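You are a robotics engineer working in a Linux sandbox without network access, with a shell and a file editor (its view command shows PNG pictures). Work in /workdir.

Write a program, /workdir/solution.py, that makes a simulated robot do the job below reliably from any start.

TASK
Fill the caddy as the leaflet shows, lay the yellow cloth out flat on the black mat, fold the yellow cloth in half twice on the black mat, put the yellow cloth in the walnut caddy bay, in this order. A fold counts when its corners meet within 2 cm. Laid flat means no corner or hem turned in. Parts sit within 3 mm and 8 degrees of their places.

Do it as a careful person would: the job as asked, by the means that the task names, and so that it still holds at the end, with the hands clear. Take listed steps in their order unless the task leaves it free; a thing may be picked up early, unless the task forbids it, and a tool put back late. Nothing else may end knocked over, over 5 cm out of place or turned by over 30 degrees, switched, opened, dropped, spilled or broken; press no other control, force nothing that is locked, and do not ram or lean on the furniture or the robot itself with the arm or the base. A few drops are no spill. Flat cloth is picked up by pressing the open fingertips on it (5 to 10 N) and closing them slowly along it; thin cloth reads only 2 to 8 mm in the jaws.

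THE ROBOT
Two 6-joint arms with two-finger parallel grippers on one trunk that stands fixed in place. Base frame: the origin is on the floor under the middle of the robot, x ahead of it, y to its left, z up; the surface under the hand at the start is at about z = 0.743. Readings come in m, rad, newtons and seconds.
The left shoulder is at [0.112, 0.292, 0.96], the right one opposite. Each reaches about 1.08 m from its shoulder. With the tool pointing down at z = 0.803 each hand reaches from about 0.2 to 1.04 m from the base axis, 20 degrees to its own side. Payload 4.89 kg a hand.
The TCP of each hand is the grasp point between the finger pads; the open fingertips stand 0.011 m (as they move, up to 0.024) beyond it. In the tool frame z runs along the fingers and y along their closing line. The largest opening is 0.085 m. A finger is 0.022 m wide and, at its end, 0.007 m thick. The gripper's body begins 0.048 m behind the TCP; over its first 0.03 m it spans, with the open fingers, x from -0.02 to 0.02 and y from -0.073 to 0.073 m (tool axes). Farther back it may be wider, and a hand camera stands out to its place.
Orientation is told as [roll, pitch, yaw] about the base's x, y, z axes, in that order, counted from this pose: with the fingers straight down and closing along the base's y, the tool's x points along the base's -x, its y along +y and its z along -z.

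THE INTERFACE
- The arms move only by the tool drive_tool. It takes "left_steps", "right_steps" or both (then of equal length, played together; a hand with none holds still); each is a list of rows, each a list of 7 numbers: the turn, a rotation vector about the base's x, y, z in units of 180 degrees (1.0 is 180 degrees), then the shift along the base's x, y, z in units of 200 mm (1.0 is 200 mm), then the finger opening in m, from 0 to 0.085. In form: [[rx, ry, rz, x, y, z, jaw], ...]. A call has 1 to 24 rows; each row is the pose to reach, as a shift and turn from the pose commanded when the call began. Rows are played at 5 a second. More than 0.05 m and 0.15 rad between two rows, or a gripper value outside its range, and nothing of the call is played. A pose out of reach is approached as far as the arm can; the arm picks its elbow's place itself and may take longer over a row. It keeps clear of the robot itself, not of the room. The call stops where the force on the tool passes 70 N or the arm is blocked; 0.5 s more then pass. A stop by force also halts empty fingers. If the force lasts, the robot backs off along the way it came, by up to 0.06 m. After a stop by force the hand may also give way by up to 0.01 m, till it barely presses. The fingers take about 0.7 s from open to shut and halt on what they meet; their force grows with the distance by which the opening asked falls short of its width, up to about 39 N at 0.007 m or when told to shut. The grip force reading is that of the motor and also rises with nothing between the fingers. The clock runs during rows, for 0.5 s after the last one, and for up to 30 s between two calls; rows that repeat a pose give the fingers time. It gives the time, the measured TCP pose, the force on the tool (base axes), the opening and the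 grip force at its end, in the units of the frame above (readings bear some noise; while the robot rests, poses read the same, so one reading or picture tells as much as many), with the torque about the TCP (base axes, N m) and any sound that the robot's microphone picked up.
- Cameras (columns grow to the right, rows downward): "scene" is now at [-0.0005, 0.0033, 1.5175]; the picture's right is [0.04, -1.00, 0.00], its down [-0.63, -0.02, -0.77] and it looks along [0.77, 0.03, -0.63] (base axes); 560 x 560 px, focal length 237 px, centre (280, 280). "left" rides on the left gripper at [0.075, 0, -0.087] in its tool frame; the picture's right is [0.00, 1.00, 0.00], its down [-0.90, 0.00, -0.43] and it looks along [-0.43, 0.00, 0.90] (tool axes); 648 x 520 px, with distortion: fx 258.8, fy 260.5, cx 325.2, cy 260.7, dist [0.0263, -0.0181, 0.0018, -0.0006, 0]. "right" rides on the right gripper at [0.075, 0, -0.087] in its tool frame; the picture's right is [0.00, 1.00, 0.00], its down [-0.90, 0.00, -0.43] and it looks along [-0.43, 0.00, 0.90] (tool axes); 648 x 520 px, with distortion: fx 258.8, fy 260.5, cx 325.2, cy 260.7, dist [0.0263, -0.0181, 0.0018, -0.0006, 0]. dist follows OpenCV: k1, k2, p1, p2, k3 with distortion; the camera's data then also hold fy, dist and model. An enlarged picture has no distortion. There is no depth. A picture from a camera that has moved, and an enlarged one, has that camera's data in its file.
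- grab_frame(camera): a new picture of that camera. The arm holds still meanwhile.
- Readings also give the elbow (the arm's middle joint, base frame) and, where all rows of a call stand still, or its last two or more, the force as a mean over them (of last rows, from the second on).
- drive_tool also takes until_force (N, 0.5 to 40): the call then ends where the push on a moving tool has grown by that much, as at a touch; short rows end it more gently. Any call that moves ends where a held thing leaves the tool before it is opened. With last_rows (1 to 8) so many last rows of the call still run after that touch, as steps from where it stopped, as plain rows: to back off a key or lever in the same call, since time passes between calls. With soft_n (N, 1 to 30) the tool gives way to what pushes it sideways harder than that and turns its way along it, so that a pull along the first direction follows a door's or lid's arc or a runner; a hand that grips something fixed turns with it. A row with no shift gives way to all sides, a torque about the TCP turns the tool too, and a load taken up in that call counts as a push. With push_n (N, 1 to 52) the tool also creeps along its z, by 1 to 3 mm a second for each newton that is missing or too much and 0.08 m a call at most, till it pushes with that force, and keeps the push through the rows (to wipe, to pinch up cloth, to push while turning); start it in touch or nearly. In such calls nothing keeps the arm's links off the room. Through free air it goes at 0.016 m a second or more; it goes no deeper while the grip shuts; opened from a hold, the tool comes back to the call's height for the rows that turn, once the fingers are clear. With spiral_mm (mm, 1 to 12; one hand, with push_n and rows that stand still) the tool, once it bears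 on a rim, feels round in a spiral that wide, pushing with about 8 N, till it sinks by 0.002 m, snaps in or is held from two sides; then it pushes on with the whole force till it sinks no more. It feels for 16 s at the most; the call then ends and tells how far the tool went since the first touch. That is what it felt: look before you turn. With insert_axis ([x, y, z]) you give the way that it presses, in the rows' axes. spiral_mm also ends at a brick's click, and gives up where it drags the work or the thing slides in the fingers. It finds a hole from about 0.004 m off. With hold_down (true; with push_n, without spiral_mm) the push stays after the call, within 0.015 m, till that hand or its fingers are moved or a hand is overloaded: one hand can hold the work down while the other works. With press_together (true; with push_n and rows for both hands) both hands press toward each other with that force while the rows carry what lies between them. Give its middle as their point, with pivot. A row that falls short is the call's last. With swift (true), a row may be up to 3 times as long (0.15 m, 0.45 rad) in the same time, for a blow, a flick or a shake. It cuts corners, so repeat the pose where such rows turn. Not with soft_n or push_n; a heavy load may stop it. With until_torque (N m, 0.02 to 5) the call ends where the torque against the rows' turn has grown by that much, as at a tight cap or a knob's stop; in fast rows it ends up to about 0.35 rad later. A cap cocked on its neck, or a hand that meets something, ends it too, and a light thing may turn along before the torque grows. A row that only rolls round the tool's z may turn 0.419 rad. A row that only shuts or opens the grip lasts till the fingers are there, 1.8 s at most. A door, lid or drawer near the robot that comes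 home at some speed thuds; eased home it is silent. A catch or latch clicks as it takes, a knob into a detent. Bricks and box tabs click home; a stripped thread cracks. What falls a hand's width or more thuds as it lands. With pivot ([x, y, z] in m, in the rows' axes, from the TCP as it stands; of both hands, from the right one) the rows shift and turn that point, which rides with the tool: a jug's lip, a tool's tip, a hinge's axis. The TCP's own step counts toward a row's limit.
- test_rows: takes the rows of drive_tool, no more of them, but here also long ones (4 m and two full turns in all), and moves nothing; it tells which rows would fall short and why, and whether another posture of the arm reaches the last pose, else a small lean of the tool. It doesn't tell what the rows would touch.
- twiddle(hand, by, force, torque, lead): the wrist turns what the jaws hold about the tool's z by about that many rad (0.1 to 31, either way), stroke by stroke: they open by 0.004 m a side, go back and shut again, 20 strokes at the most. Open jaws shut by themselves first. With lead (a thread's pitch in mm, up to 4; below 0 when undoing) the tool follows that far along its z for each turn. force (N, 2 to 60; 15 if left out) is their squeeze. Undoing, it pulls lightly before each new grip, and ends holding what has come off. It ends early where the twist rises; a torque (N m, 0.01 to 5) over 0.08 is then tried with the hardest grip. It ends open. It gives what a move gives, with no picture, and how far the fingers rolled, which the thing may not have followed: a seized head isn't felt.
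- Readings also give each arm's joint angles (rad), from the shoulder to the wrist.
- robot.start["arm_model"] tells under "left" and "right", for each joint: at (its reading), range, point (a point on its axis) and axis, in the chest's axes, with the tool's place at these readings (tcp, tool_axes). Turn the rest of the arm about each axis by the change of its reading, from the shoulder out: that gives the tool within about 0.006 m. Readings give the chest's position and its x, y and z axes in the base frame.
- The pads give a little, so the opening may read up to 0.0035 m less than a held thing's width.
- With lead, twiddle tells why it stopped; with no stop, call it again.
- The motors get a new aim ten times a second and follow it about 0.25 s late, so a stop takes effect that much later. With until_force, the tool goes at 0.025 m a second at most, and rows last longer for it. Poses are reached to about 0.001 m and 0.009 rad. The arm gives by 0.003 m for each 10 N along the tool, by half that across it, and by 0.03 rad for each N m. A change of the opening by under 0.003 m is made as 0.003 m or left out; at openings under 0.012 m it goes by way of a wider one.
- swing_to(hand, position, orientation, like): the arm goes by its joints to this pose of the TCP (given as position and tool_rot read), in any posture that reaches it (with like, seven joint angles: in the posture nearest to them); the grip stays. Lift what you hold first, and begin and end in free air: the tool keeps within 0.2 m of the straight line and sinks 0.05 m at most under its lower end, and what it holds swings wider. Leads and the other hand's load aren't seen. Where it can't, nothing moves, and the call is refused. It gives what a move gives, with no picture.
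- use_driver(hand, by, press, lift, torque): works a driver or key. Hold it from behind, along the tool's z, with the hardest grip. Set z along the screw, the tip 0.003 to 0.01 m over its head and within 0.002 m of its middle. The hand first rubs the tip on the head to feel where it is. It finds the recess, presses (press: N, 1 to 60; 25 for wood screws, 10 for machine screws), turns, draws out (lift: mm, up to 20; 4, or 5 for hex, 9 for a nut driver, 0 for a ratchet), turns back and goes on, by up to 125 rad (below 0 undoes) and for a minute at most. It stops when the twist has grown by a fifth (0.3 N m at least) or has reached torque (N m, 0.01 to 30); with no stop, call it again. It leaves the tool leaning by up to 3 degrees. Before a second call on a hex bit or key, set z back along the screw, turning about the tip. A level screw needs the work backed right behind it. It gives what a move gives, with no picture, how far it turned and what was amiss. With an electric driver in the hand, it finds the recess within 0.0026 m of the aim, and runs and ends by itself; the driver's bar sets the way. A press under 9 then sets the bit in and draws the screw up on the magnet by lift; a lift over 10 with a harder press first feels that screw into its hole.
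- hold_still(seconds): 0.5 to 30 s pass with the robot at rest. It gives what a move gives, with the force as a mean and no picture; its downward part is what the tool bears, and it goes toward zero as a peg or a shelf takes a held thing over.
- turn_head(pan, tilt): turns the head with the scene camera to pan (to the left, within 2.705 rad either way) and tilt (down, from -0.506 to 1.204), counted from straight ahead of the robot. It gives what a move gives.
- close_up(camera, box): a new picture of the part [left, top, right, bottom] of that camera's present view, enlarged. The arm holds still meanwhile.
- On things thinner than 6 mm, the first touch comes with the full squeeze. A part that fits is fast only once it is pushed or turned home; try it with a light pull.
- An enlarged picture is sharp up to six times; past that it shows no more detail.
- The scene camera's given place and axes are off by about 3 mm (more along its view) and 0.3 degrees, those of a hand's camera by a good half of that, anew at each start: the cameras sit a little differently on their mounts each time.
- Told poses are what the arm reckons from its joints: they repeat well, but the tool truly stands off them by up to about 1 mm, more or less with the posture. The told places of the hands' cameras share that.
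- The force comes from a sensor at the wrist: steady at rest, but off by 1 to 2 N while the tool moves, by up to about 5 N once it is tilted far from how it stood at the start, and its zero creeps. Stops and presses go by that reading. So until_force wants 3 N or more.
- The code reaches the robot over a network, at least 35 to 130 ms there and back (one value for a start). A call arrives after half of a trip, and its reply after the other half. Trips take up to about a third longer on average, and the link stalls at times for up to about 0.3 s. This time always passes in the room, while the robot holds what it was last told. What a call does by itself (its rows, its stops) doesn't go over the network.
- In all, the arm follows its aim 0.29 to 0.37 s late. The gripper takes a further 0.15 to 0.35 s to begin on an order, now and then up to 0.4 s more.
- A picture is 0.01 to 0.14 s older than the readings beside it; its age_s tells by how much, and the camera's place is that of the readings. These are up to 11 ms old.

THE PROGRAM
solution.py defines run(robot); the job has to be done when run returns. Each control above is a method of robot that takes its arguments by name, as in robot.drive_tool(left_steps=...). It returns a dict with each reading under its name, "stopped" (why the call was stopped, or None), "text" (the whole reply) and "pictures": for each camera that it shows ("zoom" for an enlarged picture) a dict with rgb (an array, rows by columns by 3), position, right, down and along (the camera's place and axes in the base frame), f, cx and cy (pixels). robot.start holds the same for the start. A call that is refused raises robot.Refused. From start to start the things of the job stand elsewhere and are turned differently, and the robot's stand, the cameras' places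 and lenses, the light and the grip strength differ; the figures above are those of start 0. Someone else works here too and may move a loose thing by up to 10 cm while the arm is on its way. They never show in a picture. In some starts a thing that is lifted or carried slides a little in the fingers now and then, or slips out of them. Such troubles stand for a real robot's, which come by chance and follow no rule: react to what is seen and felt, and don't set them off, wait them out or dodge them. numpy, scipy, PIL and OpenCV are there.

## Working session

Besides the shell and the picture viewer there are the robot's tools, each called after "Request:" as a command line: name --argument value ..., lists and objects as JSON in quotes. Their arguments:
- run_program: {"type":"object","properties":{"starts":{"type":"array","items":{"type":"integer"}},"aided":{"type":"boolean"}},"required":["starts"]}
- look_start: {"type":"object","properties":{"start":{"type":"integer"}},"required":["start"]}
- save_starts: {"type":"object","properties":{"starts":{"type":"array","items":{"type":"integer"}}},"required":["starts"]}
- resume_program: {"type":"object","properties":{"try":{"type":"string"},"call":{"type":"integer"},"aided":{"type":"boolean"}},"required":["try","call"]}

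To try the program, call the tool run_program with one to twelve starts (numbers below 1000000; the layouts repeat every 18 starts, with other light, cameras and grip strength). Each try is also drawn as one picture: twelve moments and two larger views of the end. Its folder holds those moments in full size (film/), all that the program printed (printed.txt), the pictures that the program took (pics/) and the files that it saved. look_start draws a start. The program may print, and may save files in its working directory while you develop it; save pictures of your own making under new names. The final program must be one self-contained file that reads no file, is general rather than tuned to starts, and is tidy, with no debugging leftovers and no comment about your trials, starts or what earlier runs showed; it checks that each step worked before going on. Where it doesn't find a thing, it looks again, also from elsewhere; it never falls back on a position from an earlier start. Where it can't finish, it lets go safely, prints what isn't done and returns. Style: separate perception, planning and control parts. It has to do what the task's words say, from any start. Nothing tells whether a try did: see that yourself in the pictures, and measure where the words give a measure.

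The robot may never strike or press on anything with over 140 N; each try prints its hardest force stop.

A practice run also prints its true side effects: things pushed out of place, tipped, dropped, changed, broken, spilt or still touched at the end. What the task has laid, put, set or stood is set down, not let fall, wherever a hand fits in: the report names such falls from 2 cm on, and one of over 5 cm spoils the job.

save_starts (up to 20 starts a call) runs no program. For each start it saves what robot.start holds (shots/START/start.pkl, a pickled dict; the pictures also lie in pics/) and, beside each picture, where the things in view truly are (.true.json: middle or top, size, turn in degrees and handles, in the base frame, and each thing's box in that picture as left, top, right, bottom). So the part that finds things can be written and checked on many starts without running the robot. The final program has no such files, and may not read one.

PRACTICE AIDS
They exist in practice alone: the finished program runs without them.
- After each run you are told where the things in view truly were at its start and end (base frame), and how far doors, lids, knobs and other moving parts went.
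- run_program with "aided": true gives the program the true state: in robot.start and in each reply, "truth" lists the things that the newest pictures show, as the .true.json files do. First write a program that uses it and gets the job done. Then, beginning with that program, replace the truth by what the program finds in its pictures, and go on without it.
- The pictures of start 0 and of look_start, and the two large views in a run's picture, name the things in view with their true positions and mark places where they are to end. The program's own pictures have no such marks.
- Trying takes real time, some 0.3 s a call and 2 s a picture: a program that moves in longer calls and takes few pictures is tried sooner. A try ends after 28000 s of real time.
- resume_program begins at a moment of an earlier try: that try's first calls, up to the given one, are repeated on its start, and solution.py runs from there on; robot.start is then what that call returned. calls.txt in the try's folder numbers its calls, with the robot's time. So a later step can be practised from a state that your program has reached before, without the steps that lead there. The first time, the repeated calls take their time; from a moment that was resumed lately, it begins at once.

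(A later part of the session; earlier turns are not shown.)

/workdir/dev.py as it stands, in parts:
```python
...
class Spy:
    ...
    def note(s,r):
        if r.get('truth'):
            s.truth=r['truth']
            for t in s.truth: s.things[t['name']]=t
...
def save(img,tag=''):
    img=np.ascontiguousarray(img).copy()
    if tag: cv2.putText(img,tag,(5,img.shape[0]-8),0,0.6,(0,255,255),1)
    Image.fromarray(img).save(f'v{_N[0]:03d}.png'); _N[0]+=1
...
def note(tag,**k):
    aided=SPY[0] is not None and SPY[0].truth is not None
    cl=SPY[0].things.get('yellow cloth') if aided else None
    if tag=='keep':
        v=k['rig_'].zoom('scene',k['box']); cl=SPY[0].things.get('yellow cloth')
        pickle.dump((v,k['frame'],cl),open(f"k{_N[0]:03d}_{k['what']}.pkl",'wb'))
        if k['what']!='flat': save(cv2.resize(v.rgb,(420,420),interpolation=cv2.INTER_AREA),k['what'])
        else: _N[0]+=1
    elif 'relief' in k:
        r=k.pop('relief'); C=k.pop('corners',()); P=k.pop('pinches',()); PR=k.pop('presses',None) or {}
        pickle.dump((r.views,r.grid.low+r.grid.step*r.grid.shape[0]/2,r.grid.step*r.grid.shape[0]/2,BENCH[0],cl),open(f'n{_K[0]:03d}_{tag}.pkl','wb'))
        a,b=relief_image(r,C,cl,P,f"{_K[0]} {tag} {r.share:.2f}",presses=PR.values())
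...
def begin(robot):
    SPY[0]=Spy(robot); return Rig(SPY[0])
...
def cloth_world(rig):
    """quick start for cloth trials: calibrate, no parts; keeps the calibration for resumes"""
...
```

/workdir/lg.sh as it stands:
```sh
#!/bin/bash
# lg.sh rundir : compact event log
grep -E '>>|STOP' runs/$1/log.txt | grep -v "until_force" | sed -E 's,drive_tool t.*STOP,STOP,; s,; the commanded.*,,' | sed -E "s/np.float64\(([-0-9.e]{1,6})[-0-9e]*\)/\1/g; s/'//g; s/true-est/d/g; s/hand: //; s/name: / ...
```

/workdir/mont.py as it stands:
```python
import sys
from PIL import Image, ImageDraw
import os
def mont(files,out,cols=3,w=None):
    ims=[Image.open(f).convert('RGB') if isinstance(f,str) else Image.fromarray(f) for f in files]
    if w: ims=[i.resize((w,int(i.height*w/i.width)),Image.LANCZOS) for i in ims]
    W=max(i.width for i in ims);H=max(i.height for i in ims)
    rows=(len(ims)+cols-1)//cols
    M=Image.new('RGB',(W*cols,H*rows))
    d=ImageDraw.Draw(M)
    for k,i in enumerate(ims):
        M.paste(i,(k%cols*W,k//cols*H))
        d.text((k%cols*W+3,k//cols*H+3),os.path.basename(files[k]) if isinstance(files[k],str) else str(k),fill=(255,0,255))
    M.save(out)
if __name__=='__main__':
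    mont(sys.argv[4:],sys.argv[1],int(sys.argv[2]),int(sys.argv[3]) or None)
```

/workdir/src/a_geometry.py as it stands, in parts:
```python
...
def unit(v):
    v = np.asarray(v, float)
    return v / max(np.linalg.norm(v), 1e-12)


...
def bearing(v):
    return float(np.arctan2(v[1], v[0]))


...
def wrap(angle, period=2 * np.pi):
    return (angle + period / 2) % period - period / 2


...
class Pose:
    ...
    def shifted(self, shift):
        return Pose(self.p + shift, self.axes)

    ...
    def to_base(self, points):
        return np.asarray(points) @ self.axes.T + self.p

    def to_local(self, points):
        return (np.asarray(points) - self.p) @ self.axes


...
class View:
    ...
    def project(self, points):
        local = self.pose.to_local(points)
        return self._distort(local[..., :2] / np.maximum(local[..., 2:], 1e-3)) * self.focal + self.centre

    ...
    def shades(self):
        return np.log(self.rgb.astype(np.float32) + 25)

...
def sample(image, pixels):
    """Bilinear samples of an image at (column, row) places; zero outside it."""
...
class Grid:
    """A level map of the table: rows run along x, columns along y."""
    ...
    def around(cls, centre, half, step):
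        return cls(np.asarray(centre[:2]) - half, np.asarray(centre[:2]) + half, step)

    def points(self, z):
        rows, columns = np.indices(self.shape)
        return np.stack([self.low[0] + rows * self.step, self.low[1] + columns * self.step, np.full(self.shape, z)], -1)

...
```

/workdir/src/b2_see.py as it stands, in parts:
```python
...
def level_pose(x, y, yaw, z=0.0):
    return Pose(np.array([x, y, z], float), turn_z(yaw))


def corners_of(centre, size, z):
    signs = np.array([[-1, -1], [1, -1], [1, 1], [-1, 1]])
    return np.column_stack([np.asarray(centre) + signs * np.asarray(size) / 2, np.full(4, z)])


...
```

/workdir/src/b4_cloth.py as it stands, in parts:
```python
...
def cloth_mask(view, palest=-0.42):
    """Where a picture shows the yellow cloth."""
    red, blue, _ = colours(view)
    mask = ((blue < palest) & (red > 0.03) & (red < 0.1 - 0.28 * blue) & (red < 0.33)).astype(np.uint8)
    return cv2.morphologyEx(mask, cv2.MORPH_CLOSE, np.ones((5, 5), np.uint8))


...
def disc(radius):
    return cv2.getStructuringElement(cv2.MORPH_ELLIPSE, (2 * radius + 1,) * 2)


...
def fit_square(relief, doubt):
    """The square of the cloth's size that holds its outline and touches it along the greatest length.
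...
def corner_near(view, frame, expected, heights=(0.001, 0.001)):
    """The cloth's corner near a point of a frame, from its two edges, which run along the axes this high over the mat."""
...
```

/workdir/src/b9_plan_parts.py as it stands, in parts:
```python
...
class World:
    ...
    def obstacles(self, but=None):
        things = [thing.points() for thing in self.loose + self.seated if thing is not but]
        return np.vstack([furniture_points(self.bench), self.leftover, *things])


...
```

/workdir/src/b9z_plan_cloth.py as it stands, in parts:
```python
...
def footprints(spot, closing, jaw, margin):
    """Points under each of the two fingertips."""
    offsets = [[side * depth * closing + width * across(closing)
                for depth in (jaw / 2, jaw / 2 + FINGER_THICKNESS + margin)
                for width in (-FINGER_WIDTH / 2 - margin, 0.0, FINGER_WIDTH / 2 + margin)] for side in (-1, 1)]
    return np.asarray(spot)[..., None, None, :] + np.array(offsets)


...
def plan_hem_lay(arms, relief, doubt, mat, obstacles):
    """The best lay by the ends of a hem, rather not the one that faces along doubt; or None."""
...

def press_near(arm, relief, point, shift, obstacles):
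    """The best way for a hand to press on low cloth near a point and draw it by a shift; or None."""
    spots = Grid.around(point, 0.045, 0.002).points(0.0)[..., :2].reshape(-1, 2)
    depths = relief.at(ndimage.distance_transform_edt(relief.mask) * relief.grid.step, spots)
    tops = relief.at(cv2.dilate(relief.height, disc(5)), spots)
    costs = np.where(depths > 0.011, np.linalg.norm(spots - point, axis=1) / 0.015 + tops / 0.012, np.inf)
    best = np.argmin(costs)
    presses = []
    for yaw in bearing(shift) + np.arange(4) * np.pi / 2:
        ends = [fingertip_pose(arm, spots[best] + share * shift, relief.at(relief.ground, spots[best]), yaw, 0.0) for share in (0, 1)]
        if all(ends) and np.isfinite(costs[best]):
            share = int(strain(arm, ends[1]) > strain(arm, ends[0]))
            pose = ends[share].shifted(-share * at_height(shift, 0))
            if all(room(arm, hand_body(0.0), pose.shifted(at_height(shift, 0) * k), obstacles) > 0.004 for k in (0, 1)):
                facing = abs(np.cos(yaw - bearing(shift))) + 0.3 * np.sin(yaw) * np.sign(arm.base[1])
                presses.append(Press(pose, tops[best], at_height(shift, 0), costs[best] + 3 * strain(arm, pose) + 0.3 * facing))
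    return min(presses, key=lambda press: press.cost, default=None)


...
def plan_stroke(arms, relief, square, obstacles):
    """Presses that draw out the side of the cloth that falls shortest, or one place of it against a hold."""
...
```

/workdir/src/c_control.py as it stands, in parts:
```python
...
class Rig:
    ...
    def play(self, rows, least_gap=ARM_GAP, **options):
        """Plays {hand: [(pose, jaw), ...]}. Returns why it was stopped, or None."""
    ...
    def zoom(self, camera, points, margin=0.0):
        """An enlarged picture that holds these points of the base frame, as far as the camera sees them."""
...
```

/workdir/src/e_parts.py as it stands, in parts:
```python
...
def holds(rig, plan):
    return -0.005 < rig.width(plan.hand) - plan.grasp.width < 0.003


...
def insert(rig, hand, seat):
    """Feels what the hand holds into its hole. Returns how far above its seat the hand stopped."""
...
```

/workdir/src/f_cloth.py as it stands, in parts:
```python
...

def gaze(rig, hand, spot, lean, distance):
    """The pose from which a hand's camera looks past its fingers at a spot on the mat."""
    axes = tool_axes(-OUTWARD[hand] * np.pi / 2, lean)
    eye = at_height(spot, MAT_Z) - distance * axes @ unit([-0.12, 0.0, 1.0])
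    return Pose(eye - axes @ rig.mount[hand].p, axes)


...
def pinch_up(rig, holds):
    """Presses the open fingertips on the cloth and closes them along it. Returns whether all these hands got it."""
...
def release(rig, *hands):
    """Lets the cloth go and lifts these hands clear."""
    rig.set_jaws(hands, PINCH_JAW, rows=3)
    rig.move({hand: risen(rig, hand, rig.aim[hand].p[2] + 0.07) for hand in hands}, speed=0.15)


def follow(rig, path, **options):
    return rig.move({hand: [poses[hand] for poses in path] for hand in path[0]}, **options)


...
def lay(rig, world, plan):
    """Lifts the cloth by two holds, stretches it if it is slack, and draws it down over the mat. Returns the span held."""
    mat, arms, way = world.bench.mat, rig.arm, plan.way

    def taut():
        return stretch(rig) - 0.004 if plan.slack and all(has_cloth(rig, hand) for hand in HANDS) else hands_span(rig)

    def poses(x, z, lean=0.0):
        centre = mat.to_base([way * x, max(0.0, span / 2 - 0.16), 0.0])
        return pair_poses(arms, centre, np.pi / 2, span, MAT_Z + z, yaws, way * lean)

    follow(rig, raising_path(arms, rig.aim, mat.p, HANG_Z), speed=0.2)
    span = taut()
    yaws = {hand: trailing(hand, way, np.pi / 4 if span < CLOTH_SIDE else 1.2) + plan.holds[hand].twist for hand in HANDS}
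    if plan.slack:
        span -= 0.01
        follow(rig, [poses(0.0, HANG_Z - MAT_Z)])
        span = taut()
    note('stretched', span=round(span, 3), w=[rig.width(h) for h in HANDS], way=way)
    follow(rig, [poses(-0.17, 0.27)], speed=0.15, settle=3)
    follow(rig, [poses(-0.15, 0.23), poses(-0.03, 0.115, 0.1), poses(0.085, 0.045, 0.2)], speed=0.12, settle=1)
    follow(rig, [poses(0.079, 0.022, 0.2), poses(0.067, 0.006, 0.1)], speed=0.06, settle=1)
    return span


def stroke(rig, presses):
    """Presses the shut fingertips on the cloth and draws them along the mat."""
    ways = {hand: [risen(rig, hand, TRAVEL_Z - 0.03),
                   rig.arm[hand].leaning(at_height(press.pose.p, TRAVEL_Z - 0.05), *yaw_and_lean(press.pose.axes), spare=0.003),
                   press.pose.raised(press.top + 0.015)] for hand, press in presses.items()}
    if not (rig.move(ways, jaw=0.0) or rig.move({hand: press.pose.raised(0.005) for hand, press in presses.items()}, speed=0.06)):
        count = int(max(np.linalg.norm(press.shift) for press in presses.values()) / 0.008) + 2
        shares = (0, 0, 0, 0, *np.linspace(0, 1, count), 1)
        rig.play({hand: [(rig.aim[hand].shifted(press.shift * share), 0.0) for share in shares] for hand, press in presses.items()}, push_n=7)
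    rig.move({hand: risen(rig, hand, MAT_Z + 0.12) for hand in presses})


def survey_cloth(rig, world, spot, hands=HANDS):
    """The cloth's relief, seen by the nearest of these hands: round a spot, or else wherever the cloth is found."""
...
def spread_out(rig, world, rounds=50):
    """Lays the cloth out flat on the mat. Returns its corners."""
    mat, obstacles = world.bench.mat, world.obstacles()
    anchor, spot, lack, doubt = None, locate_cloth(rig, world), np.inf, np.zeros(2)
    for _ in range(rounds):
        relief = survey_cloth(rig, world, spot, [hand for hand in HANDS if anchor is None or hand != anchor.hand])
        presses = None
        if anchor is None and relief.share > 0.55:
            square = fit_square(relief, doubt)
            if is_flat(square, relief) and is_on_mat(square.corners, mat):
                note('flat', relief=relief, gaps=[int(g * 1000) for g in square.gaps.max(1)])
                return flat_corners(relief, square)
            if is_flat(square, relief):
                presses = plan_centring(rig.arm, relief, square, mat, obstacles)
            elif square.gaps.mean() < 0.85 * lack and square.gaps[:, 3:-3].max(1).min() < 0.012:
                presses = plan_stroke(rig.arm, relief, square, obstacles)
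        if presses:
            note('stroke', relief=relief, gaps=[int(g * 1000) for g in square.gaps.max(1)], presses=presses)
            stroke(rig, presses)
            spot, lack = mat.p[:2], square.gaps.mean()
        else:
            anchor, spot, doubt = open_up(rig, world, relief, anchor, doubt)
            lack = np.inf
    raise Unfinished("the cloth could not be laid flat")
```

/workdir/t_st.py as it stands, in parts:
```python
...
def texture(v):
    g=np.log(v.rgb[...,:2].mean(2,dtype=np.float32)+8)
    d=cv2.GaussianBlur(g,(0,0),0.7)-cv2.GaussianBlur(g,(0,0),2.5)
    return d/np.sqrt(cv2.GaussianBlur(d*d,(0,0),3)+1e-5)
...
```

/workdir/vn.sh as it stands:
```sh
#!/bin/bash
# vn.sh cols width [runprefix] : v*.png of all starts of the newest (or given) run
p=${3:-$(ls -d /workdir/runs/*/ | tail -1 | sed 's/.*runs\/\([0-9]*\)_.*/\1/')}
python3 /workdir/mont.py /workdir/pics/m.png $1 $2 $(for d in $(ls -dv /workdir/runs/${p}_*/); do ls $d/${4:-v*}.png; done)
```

View /workdir/pics/m.png

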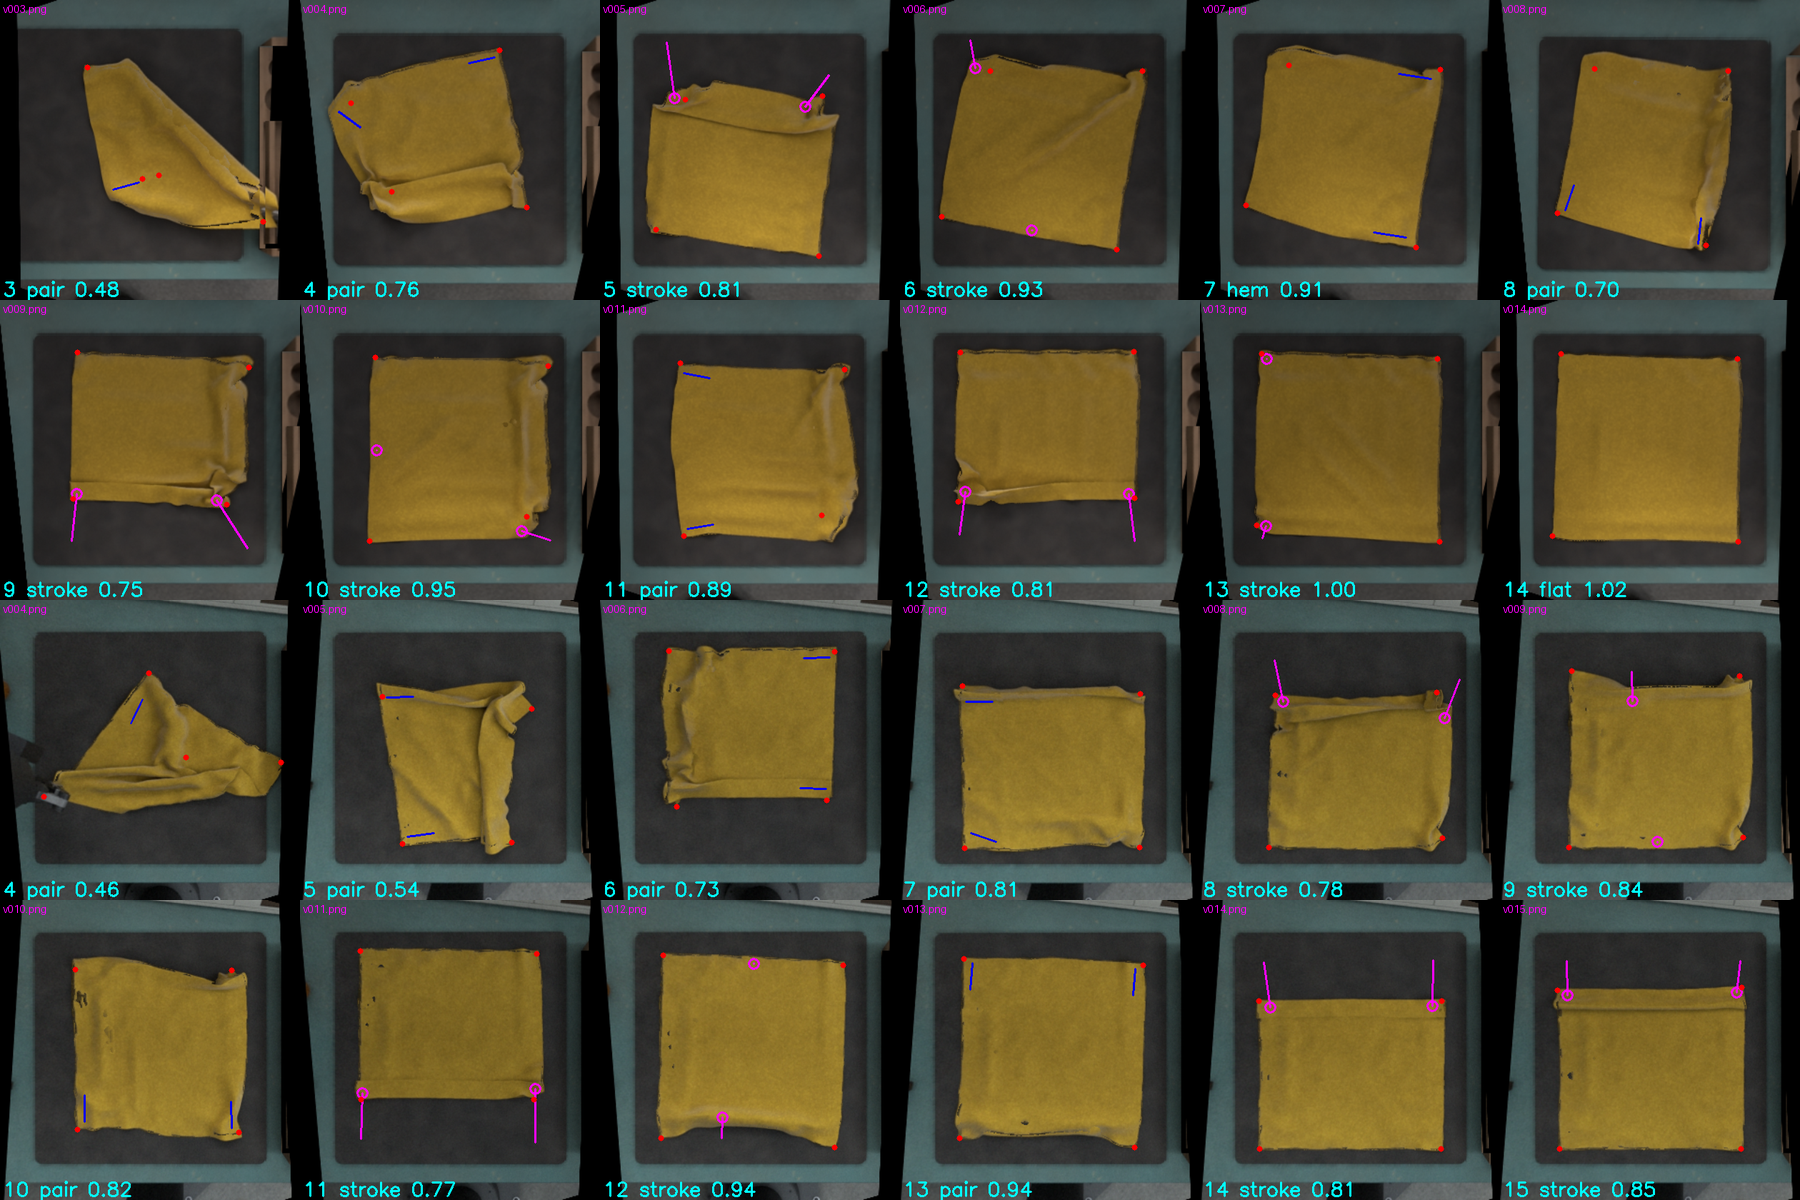

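```bash
cd /workdir
python3 - <<'EOF'
p='src/b9z_plan_cloth.py'; s=open(p).read()
a=s.index('def press_near'); b=s.index('    best = np.argmin(costs)\n    presses = []')
s=s[:a]+'''def press_near(arm, relief, point, shift, obstacles):
    """The best way for a hand to press on the cloth just inside its edge near a point, and draw it by a shift; or None."""
    spots, way = Grid.around(point, 0.045, 0.002).points(0.0)[..., :2].reshape(-1, 2), unit(shift)
    under = footprints(spots, way, 0.0, 0.001)
    bites = relief.at(relief.mask, spots[:, None] + np.outer(np.arange(0.001, 0.06, 0.002), way)).sum(1) * 0.002
    tops = relief.at(cv2.dilate(relief.height, disc(2)), under).max((1, 2))
    costs = np.abs(bites - 0.013) / 0.008 + np.linalg.norm(spots - point, axis=1) / 0.02 + tops / 0.012
    costs[relief.at(relief.mask, under).min((1, 2)) < 0.5] = np.inf
'''+s[b:]
open(p,'w').write(s)
p='src/f_cloth.py'; s=open(p).read()
s=s.replace("""for press in presses.values()) / 0.008) + 2""","""for press in presses.values()) / 0.005) + 2""")
s=s.replace("""        shares = (0, 0, 0, 0, *np.linspace(0, 1, count), 1)
        rig.play({hand: [(rig.aim[hand].shifted(press.shift * share), 0.0) for share in shares] for hand, press in presses.items()}, push_n=7)
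""","""        shares = (0, 0, 0, *np.linspace(0, 1, min(count, MAX_ROWS - 4)), 1)
        rig.play({hand: [(rig.aim[hand].shifted(press.shift * share), 0.0) for share in shares] for hand, press in presses.items()},
                 push_n=9, until_force=25)
""")
s=s.replace("""    follow(rig, [poses(-0.15, 0.23), poses(-0.03, 0.115, 0.1), poses(0.085, 0.045, 0.2)], speed=0.12, settle=1)
    follow(rig, [poses(0.079, 0.022, 0.2), poses(0.067, 0.006, 0.1)], speed=0.06, settle=1)
""","""    span += LAY['taut']
    follow(rig, [poses(*stage) for stage in LAY['down']], speed=0.12, settle=1)
    note('look', rig_=rig, what='over', box=mat.to_base(corners_of((0.0, 0.0), (0.37, 0.37), MAT_Z)), on=LAY.get('look'))
    follow(rig, [poses(*stage) for stage in LAY['end']], speed=0.06, settle=1)
""")
s=s.replace("def gaze(","LAY = dict(taut=0.0, down=((-0.15, 0.23), (-0.03, 0.115, 0.1), (0.085, 0.045, 0.2)), end=((0.079, 0.022, 0.2), (0.067, 0.006, 0.1)))\n\n\ndef gaze(")
open(p,'w').write(s)
p='dev.py'; s=open(p).read()
s=s.replace("""    if tag=='keep':""","""    if tag=='look':
        if k['on']: save(cv2.resize(k['rig_'].zoom('scene',k['box']).rgb,(420,420),interpolation=cv2.INTER_AREA),k['what'])
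    elif tag=='keep':""")
open(p,'w').write(s)
EOF
cat > solution.py <<'EOF'
import sys; sys.path.insert(0,'/workdir')
from dev import *
def run(robot):
    g=begin(robot); w=cloth_world(g); mat=w.bench.mat; obst=w.obstacles()
    LAY.update(taut=0.003, down=((-0.15, 0.23), (-0.03, 0.125, 0.2), (0.09, 0.055, 0.5)), end=((0.086, 0.025, 0.5), (0.076, 0.011, 0.5)), look=1)
    relief=survey_cloth(g,w,mat.p[:2])
    for way in (1,-1,1):
        plan=plan_hem_lay(g.arm,relief,np.array([-way*5.0,0]),mat,obst)
        if plan is None: break
        note('hem',relief=relief,pinches=[h.pinch for h in plan.holds.values()],way=plan.way)
        if pinch_up(g,list(plan.holds.values())): lay(g,w,plan)
        release(g,*HANDS)
        relief=survey_cloth(g,w,mat.p[:2])
        sq=fit_square(relief,np.array([plan.way,0.0]))
        pr=plan_stroke(g.arm,relief,sq,obst)
        note('stroke',relief=relief,gaps=[int(x*1000) for x in sq.gaps.max(1)],presses=pr)
        if pr: stroke(g,pr)
        relief=survey_cloth(g,w,mat.p[:2])
    note('end',relief=relief)
EOF
python3 -c "import dev"
```

```text
(no output)
```

Request:
resume_program --try "051_start0" --call 150 --aided true

```text
start 0: the program ran to its end; ended at 535 s after 83 calls; force stops 0; side effects: none; picture: runs/064_start0/film.png
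truly, at the start (base frame, m): table oil bottle middle [0.774, 0.377, 0.784], turned -178.0 degrees; wood soap bottle middle [0.806, 0.225, 0.78], turned -103.0 degrees; touch up pen middle [0.813, 0.435, 0.792], turned -90.0 degrees; cork block middle [0.894, 0.285, 0.763], turned 140.0 degrees; wax tin middle [0.736, 0.256, 0.758], turned 47.0 degrees; wax applicator middle [0.879, 0.463, 0.765], turned 92.0 degrees; filler stick middle [0.839, 0.501, 0.766], turned -176.0 degrees; filler stick middle [0.669, 0.337, 0.766], turned -126.0 degrees; filler stick middle [0.958, 0.379, 0.766], turned -73.0 degrees; yellow cloth middle [0.576, 0.372, 0.762], its own corners [[0.529, 0.411, 0.741], [0.563, 0.317, 0.741], [0.535, 0.358, 0.789], [0.609, 0.491, 0.741]], 20% lying open; black mat top [0.662, 0.015, 0.743], turned -90.0 degrees; walnut caddy bay top [0.601, -0.305, 0.746], turned -90.0 degrees; pen holder middle [0.747, 0.435, 0.752], turned -90.0 degrees; walnut caddy middle [0.657, -0.305, 0.757], turned -90.0 degrees
truly, at the end (base frame, m): table oil bottle middle [0.774, 0.377, 0.784], turned -178.0 degrees; wood soap bottle middle [0.806, 0.225, 0.78], turned -103.0 degrees; touch up pen middle [0.813, 0.435, 0.792], turned -90.0 degrees; cork block middle [0.894, 0.285, 0.763], turned 140.0 degrees; wax tin middle [0.736, 0.256, 0.758], turned 47.0 degrees; wax applicator middle [0.879, 0.463, 0.765], turned 92.0 degrees; filler stick middle [0.839, 0.501, 0.766], turned -176.0 degrees; filler stick middle [0.669, 0.337, 0.766], turned -126.0 degrees; filler stick middle [0.958, 0.379, 0.766], turned -73.0 degrees; yellow cloth middle [0.682, 0.015, 0.744], its own corners [[0.834, -0.131, 0.744], [0.83, 0.165, 0.744], [0.531, 0.162, 0.749],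 [0.535, -0.134, 0.744]], 100% lying open; black mat top [0.662, 0.015, 0.743], turned -90.0 degrees; walnut caddy bay top [0.601, -0.305, 0.746], turned -90.0 degrees; walnut caddy middle [0.657, -0.305, 0.757], turned -90.0 degrees
```

```bash
cd /workdir && r=$(ls runs | tail -1); ./lg.sh $r 200; grep "push_n': 9" runs/$r/log.txt | cut -c1-330; ./vn.sh 5 330
```

```text
0 hem 1.03 [] {way: 1} @ 4
pinch {w: [(left, 0.0019, 4.7, 1.0), (right, 0.0019, 5.5, 0.9)]}
stretched {span: 0.27, w: [0.0019, 0.0019], way: 1}
1 stroke 0.83 [] {gaps: [58, 58, 53, 5]} @ 20
2 hem 0.86 [] {way: -1} @ 29
pinch {w: [(left, 0.0019, 4.7, 0.9), (right, 0.0023, 5.2, 0.9)]}
stretched {span: 0.261, w: [0.0019, 0.0019], way: -1}
3 stroke 0.82 [] {gaps: [56, 9, 56, 57]} @ 45
4 hem 1.04 [] {way: 1} @ 54
pinch {w: [(left, 0.0019, 4.8, 1.0), (right, 0.0019, 5.6, 1.1)]}
stretched {span: 0.267, w: [0.0019, 0.0019], way: 1}
5 stroke 0.83 [] {gaps: [60, 60, 56, 1]} @ 70
6 end 1.03 [] {} @ 79
#23 drive_tool real 6.8 t=401.9 {'push_n': 9, 'until_force': 25} | left n=21 [0.7599, 0.1482, 0.768] [0.003, -0.002, -1.515] w=0.0 g=31.6 F=[1.9, 0.6, 3.6] | right n=21 [0.7695, -0.1256, 0.7689] [-0.004, 0.002, -1.546] w=0.0 g=26.8 F=[1.8, -0.5, 2.1] STOP stopped in row 10 (left hand): the force on the tool changed by as much as
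#48 drive_tool real 13.0 t=465.7 {'push_n': 9, 'until_force': 25} | left n=20 [0.5054, 0.152, 0.768] [0.003, -0.001, -1.656] w=0.0 g=27.7 F=[5.7, -2.3, 8.9] | right n=20 [0.5037, -0.124, 0.7683] [-0.014, 0.002, 1.665] w=0.0 g=30.9 F=[7.0, 1.6, 10.1]
#73 drive_tool real 13.6 t=525.4 {'push_n': 9, 'until_force': 25} | left n=21 [0.8226, 0.1544, 0.7677] [-0.005, 0.0, -1.52] w=0.0 g=31.4 F=[-5.5, -0.9, 9.1] | right n=21 [0.8254, -0.1247, 0.7688] [0.004, 0.003, 1.578] w=0.0 g=31.8 F=[-5.8, -1.3, 9.8]
```

View /workdir/pics/m.png

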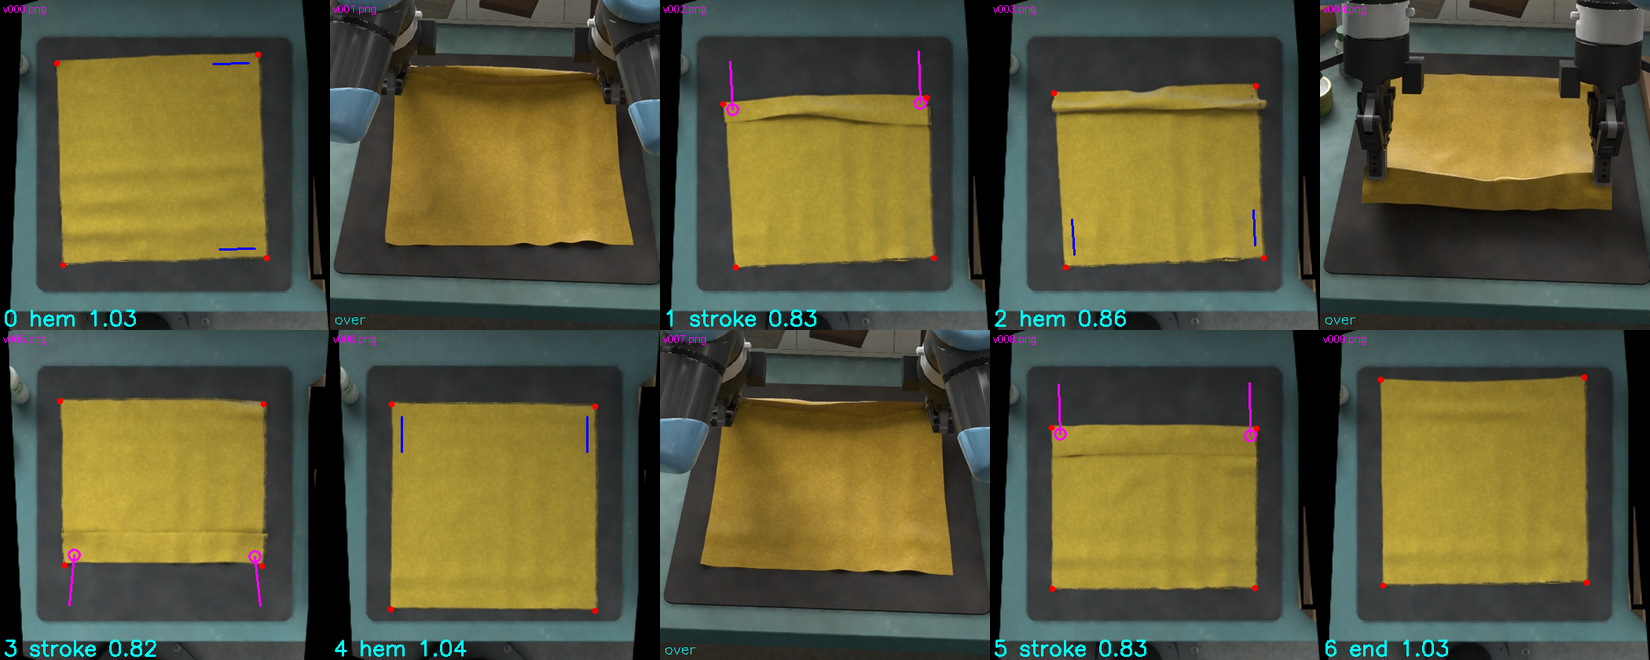

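```bash
cd /workdir && python3 - <<'EOF'
p='src/f_cloth.py'; s=open(p).read()
import re
s=re.sub(r"LAY = dict.*\n\n\n","",s)
s=s.replace("""    span += LAY['taut']
    follow(rig, [poses(*stage) for stage in LAY['down']], speed=0.12, settle=1)
    note('look', rig_=rig, what='over', box=mat.to_base(corners_of((0.0, 0.0), (0.37, 0.37), MAT_Z)), on=LAY.get('look'))
    follow(rig, [poses(*stage) for stage in LAY['end']], speed=0.06, settle=1)
""","""    span += 0.003
    follow(rig, [poses(-0.15, 0.23), poses(-0.035, 0.125, 0.2), poses(0.078, 0.055, 0.5)], speed=0.12, settle=1)
    follow(rig, [poses(0.074, 0.025, 0.5), poses(0.064, 0.011, 0.5)], speed=0.06, settle=1)
""")
s=s.replace("square.gaps.mean() < 0.85 * lack","square.gaps.mean() < 0.9 * lack")
open(p,'w').write(s)
EOF
grep -n "class Grid" -A32 src/a_geometry.py; grep -n "def sample" -A10 src/*.py; grep -n "shades" src/a_geometry.py src/b2_see.py | head; grep -n "CLOTH_SIDE =" src/*.py; grep -n "def corners_of" -A6 src/*.py; ls runs/063_start*/k* runs/063_start*/*flat*
```

```text
187:class Grid:
188-    """A level map of the table: rows run along x, columns along y."""
189-
190-    def __init__(self, low, high, step):
191-        self.low, self.step = np.array(low[:2], float), step
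192-        self.shape = tuple(int(n) for n in np.ceil((np.array(high[:2]) - self.low) / step))
193-
194-    @classmethod
195-    def around(cls, centre, half, step):
196-        return cls(np.asarray(centre[:2]) - half, np.asarray(centre[:2]) + half, step)
197-
198-    def points(self, z):
199-        rows, columns = np.indices(self.shape)
200-        return np.stack([self.low[0] + rows * self.step, self.low[1] + columns * self.step, np.full(self.shape, z)], -1)
201-
202-    def to_xy(self, pixels):
203-        return np.asarray(pixels, float)[..., ::-1] * self.step + self.low
204-
205-    def to_pixels(self, xy):
206-        return ((np.asarray(xy, float)[..., :2] - self.low) / self.step)[..., ::-1]
207-
208-    def rectify(self, view, image, z):
209-        return sample(image, view.project(self.points(z)))
210-
211-
212-class ArmModel:
213-    """Closed-form reach of one arm, with the lengths taken from the robot's own arm model."""
214-
215-    def __init__(self, model, chest):
216-        points = np.array(model["point"]) + chest
217-        tcp = np.array(model["tcp"]) + chest
218-        normal = unit(model["axis"][1])
219-
src/a_geometry.py:178:def sample(image, pixels):
src/a_geometry.py-179-    """Bilinear samples of an image at (column, row) places; zero outside it."""
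src/a_geometry.py-180-    pixels = np.asarray(pixels, np.float32)
src/a_geometry.py-181-    flat = pixels.reshape(-1, 2)
src/a_geometry.py-182-    padded = np.concatenate([flat, np.zeros((1024 - len(flat) % 1024, 2), np.float32)]).reshape(-1, 1024, 2)
src/a_geometry.py-183-    values = cv2.remap(image, padded, None, cv2.INTER_LINEAR)
src/a_geometry.py-184-    return values.reshape(-1, *image.shape[2:])[:len(flat)].reshape(pixels.shape[:-1] + image.shape[2:])
src/a_geometry.py-185-
src/a_geometry.py-186-
src/a_geometry.py-187-class Grid:
src/a_geometry.py-188-    """A level map of the table: rows run along x, columns along y."""
src/a_geometry.py:169:    def shades(self):
src/b1_kit.py:18:CLOTH_SIDE = 0.295
src/b2_see.py:34:def corners_of(centre, size, z):
src/b2_see.py-35-    signs = np.array([[-1, -1], [1, -1], [1, 1], [-1, 1]])
src/b2_see.py-36-    return np.column_stack([np.asarray(centre) + signs * np.asarray(size) / 2, np.full(4, z)])
src/b2_see.py-37-
src/b2_see.py-38-
src/b2_see.py-39-def rim(centre, size, z, spacing, margin=0.002):
src/b2_see.py-40-    """Points along a level circle or rectangle, and their outward normals."""
runs/063_start10/k015_flat.pkl
runs/063_start10/k015_flat.pkl
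runs/063_start10/k016_halved.pkl
runs/063_start10/n014_flat.pkl
runs/063_start13/k012_flat.pkl
runs/063_start13/k012_flat.pkl
runs/063_start13/k013_halved.pkl
runs/063_start13/n011_flat.pkl
runs/063_start8/k009_flat.pkl
runs/063_start8/k009_flat.pkl
runs/063_start8/k010_halved.pkl
runs/063_start8/n008_flat.pkl
```

```bash
cd /workdir && cat > t_tex.py <<'EOF'
from dev import *
def mottle_map(view, frame, centre, size, z, s0=1.0, s1=4.0):
    grid = Grid(np.asarray(centre) - np.asarray(size) / 2, np.asarray(centre) + np.asarray(size) / 2, 0.001)
    px = view.project(frame.to_base(grid.points(z)))
    inner = cv2.erode(np.float32(sample(np.float32(cloth_mask(view, -0.25)), px) > 0.9), np.ones((3, 3)))
    light = sample(view.shades[..., :2].mean(2), px)
    def blur(image, sigma):
        return cv2.GaussianBlur(image * inner, (0, 0), sigma) / (cv2.GaussianBlur(inner, (0, 0), sigma) + 1e-4)
    m = blur(light, s0) - blur(light, s1)
    return inner * m / np.sqrt(blur(m ** 2, 5.0) + 1e-6)
ims=[]
for r in ('063_start8','063_start10','063_start13'):
    v0,flat,cl0=pickle.load(open(glob.glob(f'runs/{r}/k*_flat.pkl')[0],'rb'))
    v1,frame,cl1=pickle.load(open(glob.glob(f'runs/{r}/k*_halved.pkl')[0],'rb'))
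    views=pickle.load(open(glob.glob(f'runs/{r}/n*_flat.pkl')[0],'rb'))[0]
    F=level_pose(*flat.mean(0),wrap(bearing(flat[1]-flat[0]+flat[2]-flat[3]),np.pi/2))
    C0=np.array([F.to_local(c)[:2] for c in cl0['own_corners']]); C1=np.array([frame.to_local(c) for c in cl1['own_corners']])
    for side in (1,-1):
        k=np.argmax(C0@[1,side]); line=f'{r} {side} true top {((C1[k]-(0,0,MAT_Z))*1000).round()} outline {(corner_near(v1,frame,np.array([0.132,side*0.15]),(0.003,0.003))*1000).round()}'
        for name,v in (('scene',v0),('hand',views[0])):
          for s in ((0.8,2.5),(1.2,4.0)):
            c=np.array([1,side])*(CLOTH_SIDE/2-0.03)
            T=mottle_map(v,F,c,(0.05,0.05),MAT_Z+0.001,*s)
            e=np.array([0.132-0.03,side*(CLOTH_SIDE/2-0.03)])
            I=mottle_map(v1,frame,e,(0.13,0.13),MAT_Z+0.003,*s)
            S=cv2.matchTemplate(I,T,cv2.TM_CCORR)/T.size
            i=np.unravel_index(S.argmax(),S.shape); S2=S.copy(); S2[max(0,i[0]-6):i[0]+7,max(0,i[1]-6):i[1]+7]=0
            line+=f' | {name} {(np.array(i)-40+np.array([132,side*147.5])).round()} {S.max():.2f}/{S2.max():.2f}'
        print(line)
    ims.append(cv2.resize(v1.rgb,(400,400),interpolation=cv2.INTER_AREA))
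Image.fromarray(np.hstack(ims)).save('pics/m.png')
EOF
python3 t_tex.py
```

```text
063_start8 1 true top [130. 150.   3.] outline [135. 152.] | scene [133. 148.] 0.74/0.18 | scene [133. 148.] 0.76/0.23 | hand [132. 150.] 0.60/0.13 | hand [132. 150.] 0.66/0.18
063_start8 -1 true top [ 133. -145.    5.] outline [ 138. -146.] | scene [ 133. -146.] 0.64/0.18 | scene [ 133. -146.] 0.72/0.29 | hand [ 133. -144.] 0.61/0.15 | hand [ 133. -144.] 0.69/0.22
063_start10 1 true top [131. 143.   7.] outline [134. 149.] | scene [130. 148.] 0.53/0.15 | scene [130. 148.] 0.60/0.19 | hand [132. 148.] 0.45/0.15 | hand [132. 148.] 0.46/0.18
063_start10 -1 true top [ 130. -144.    7.] outline [ 134. -151.] | scene [ 128. -148.] 0.42/0.14 | scene [ 128. -148.] 0.44/0.15 | hand [ 132. -148.] 0.45/0.17 | hand [ 132. -148.] 0.46/0.16
063_start13 1 true top [131. 154.   9.] outline [140. 153.] | scene [132. 152.] 0.41/0.14 | scene [132. 150.] 0.54/0.24 | hand [132. 152.] 0.36/0.13 | hand [132. 150.] 0.48/0.19
063_start13 -1 true top [ 132. -143.    6.] outline [ 136. -148.] | scene [ 135. -142.] 0.64/0.15 | scene [ 135. -142.] 0.64/0.15 | hand [ 136. -142.] 0.42/0.15 | hand [ 136. -142.] 0.45/0.15
```

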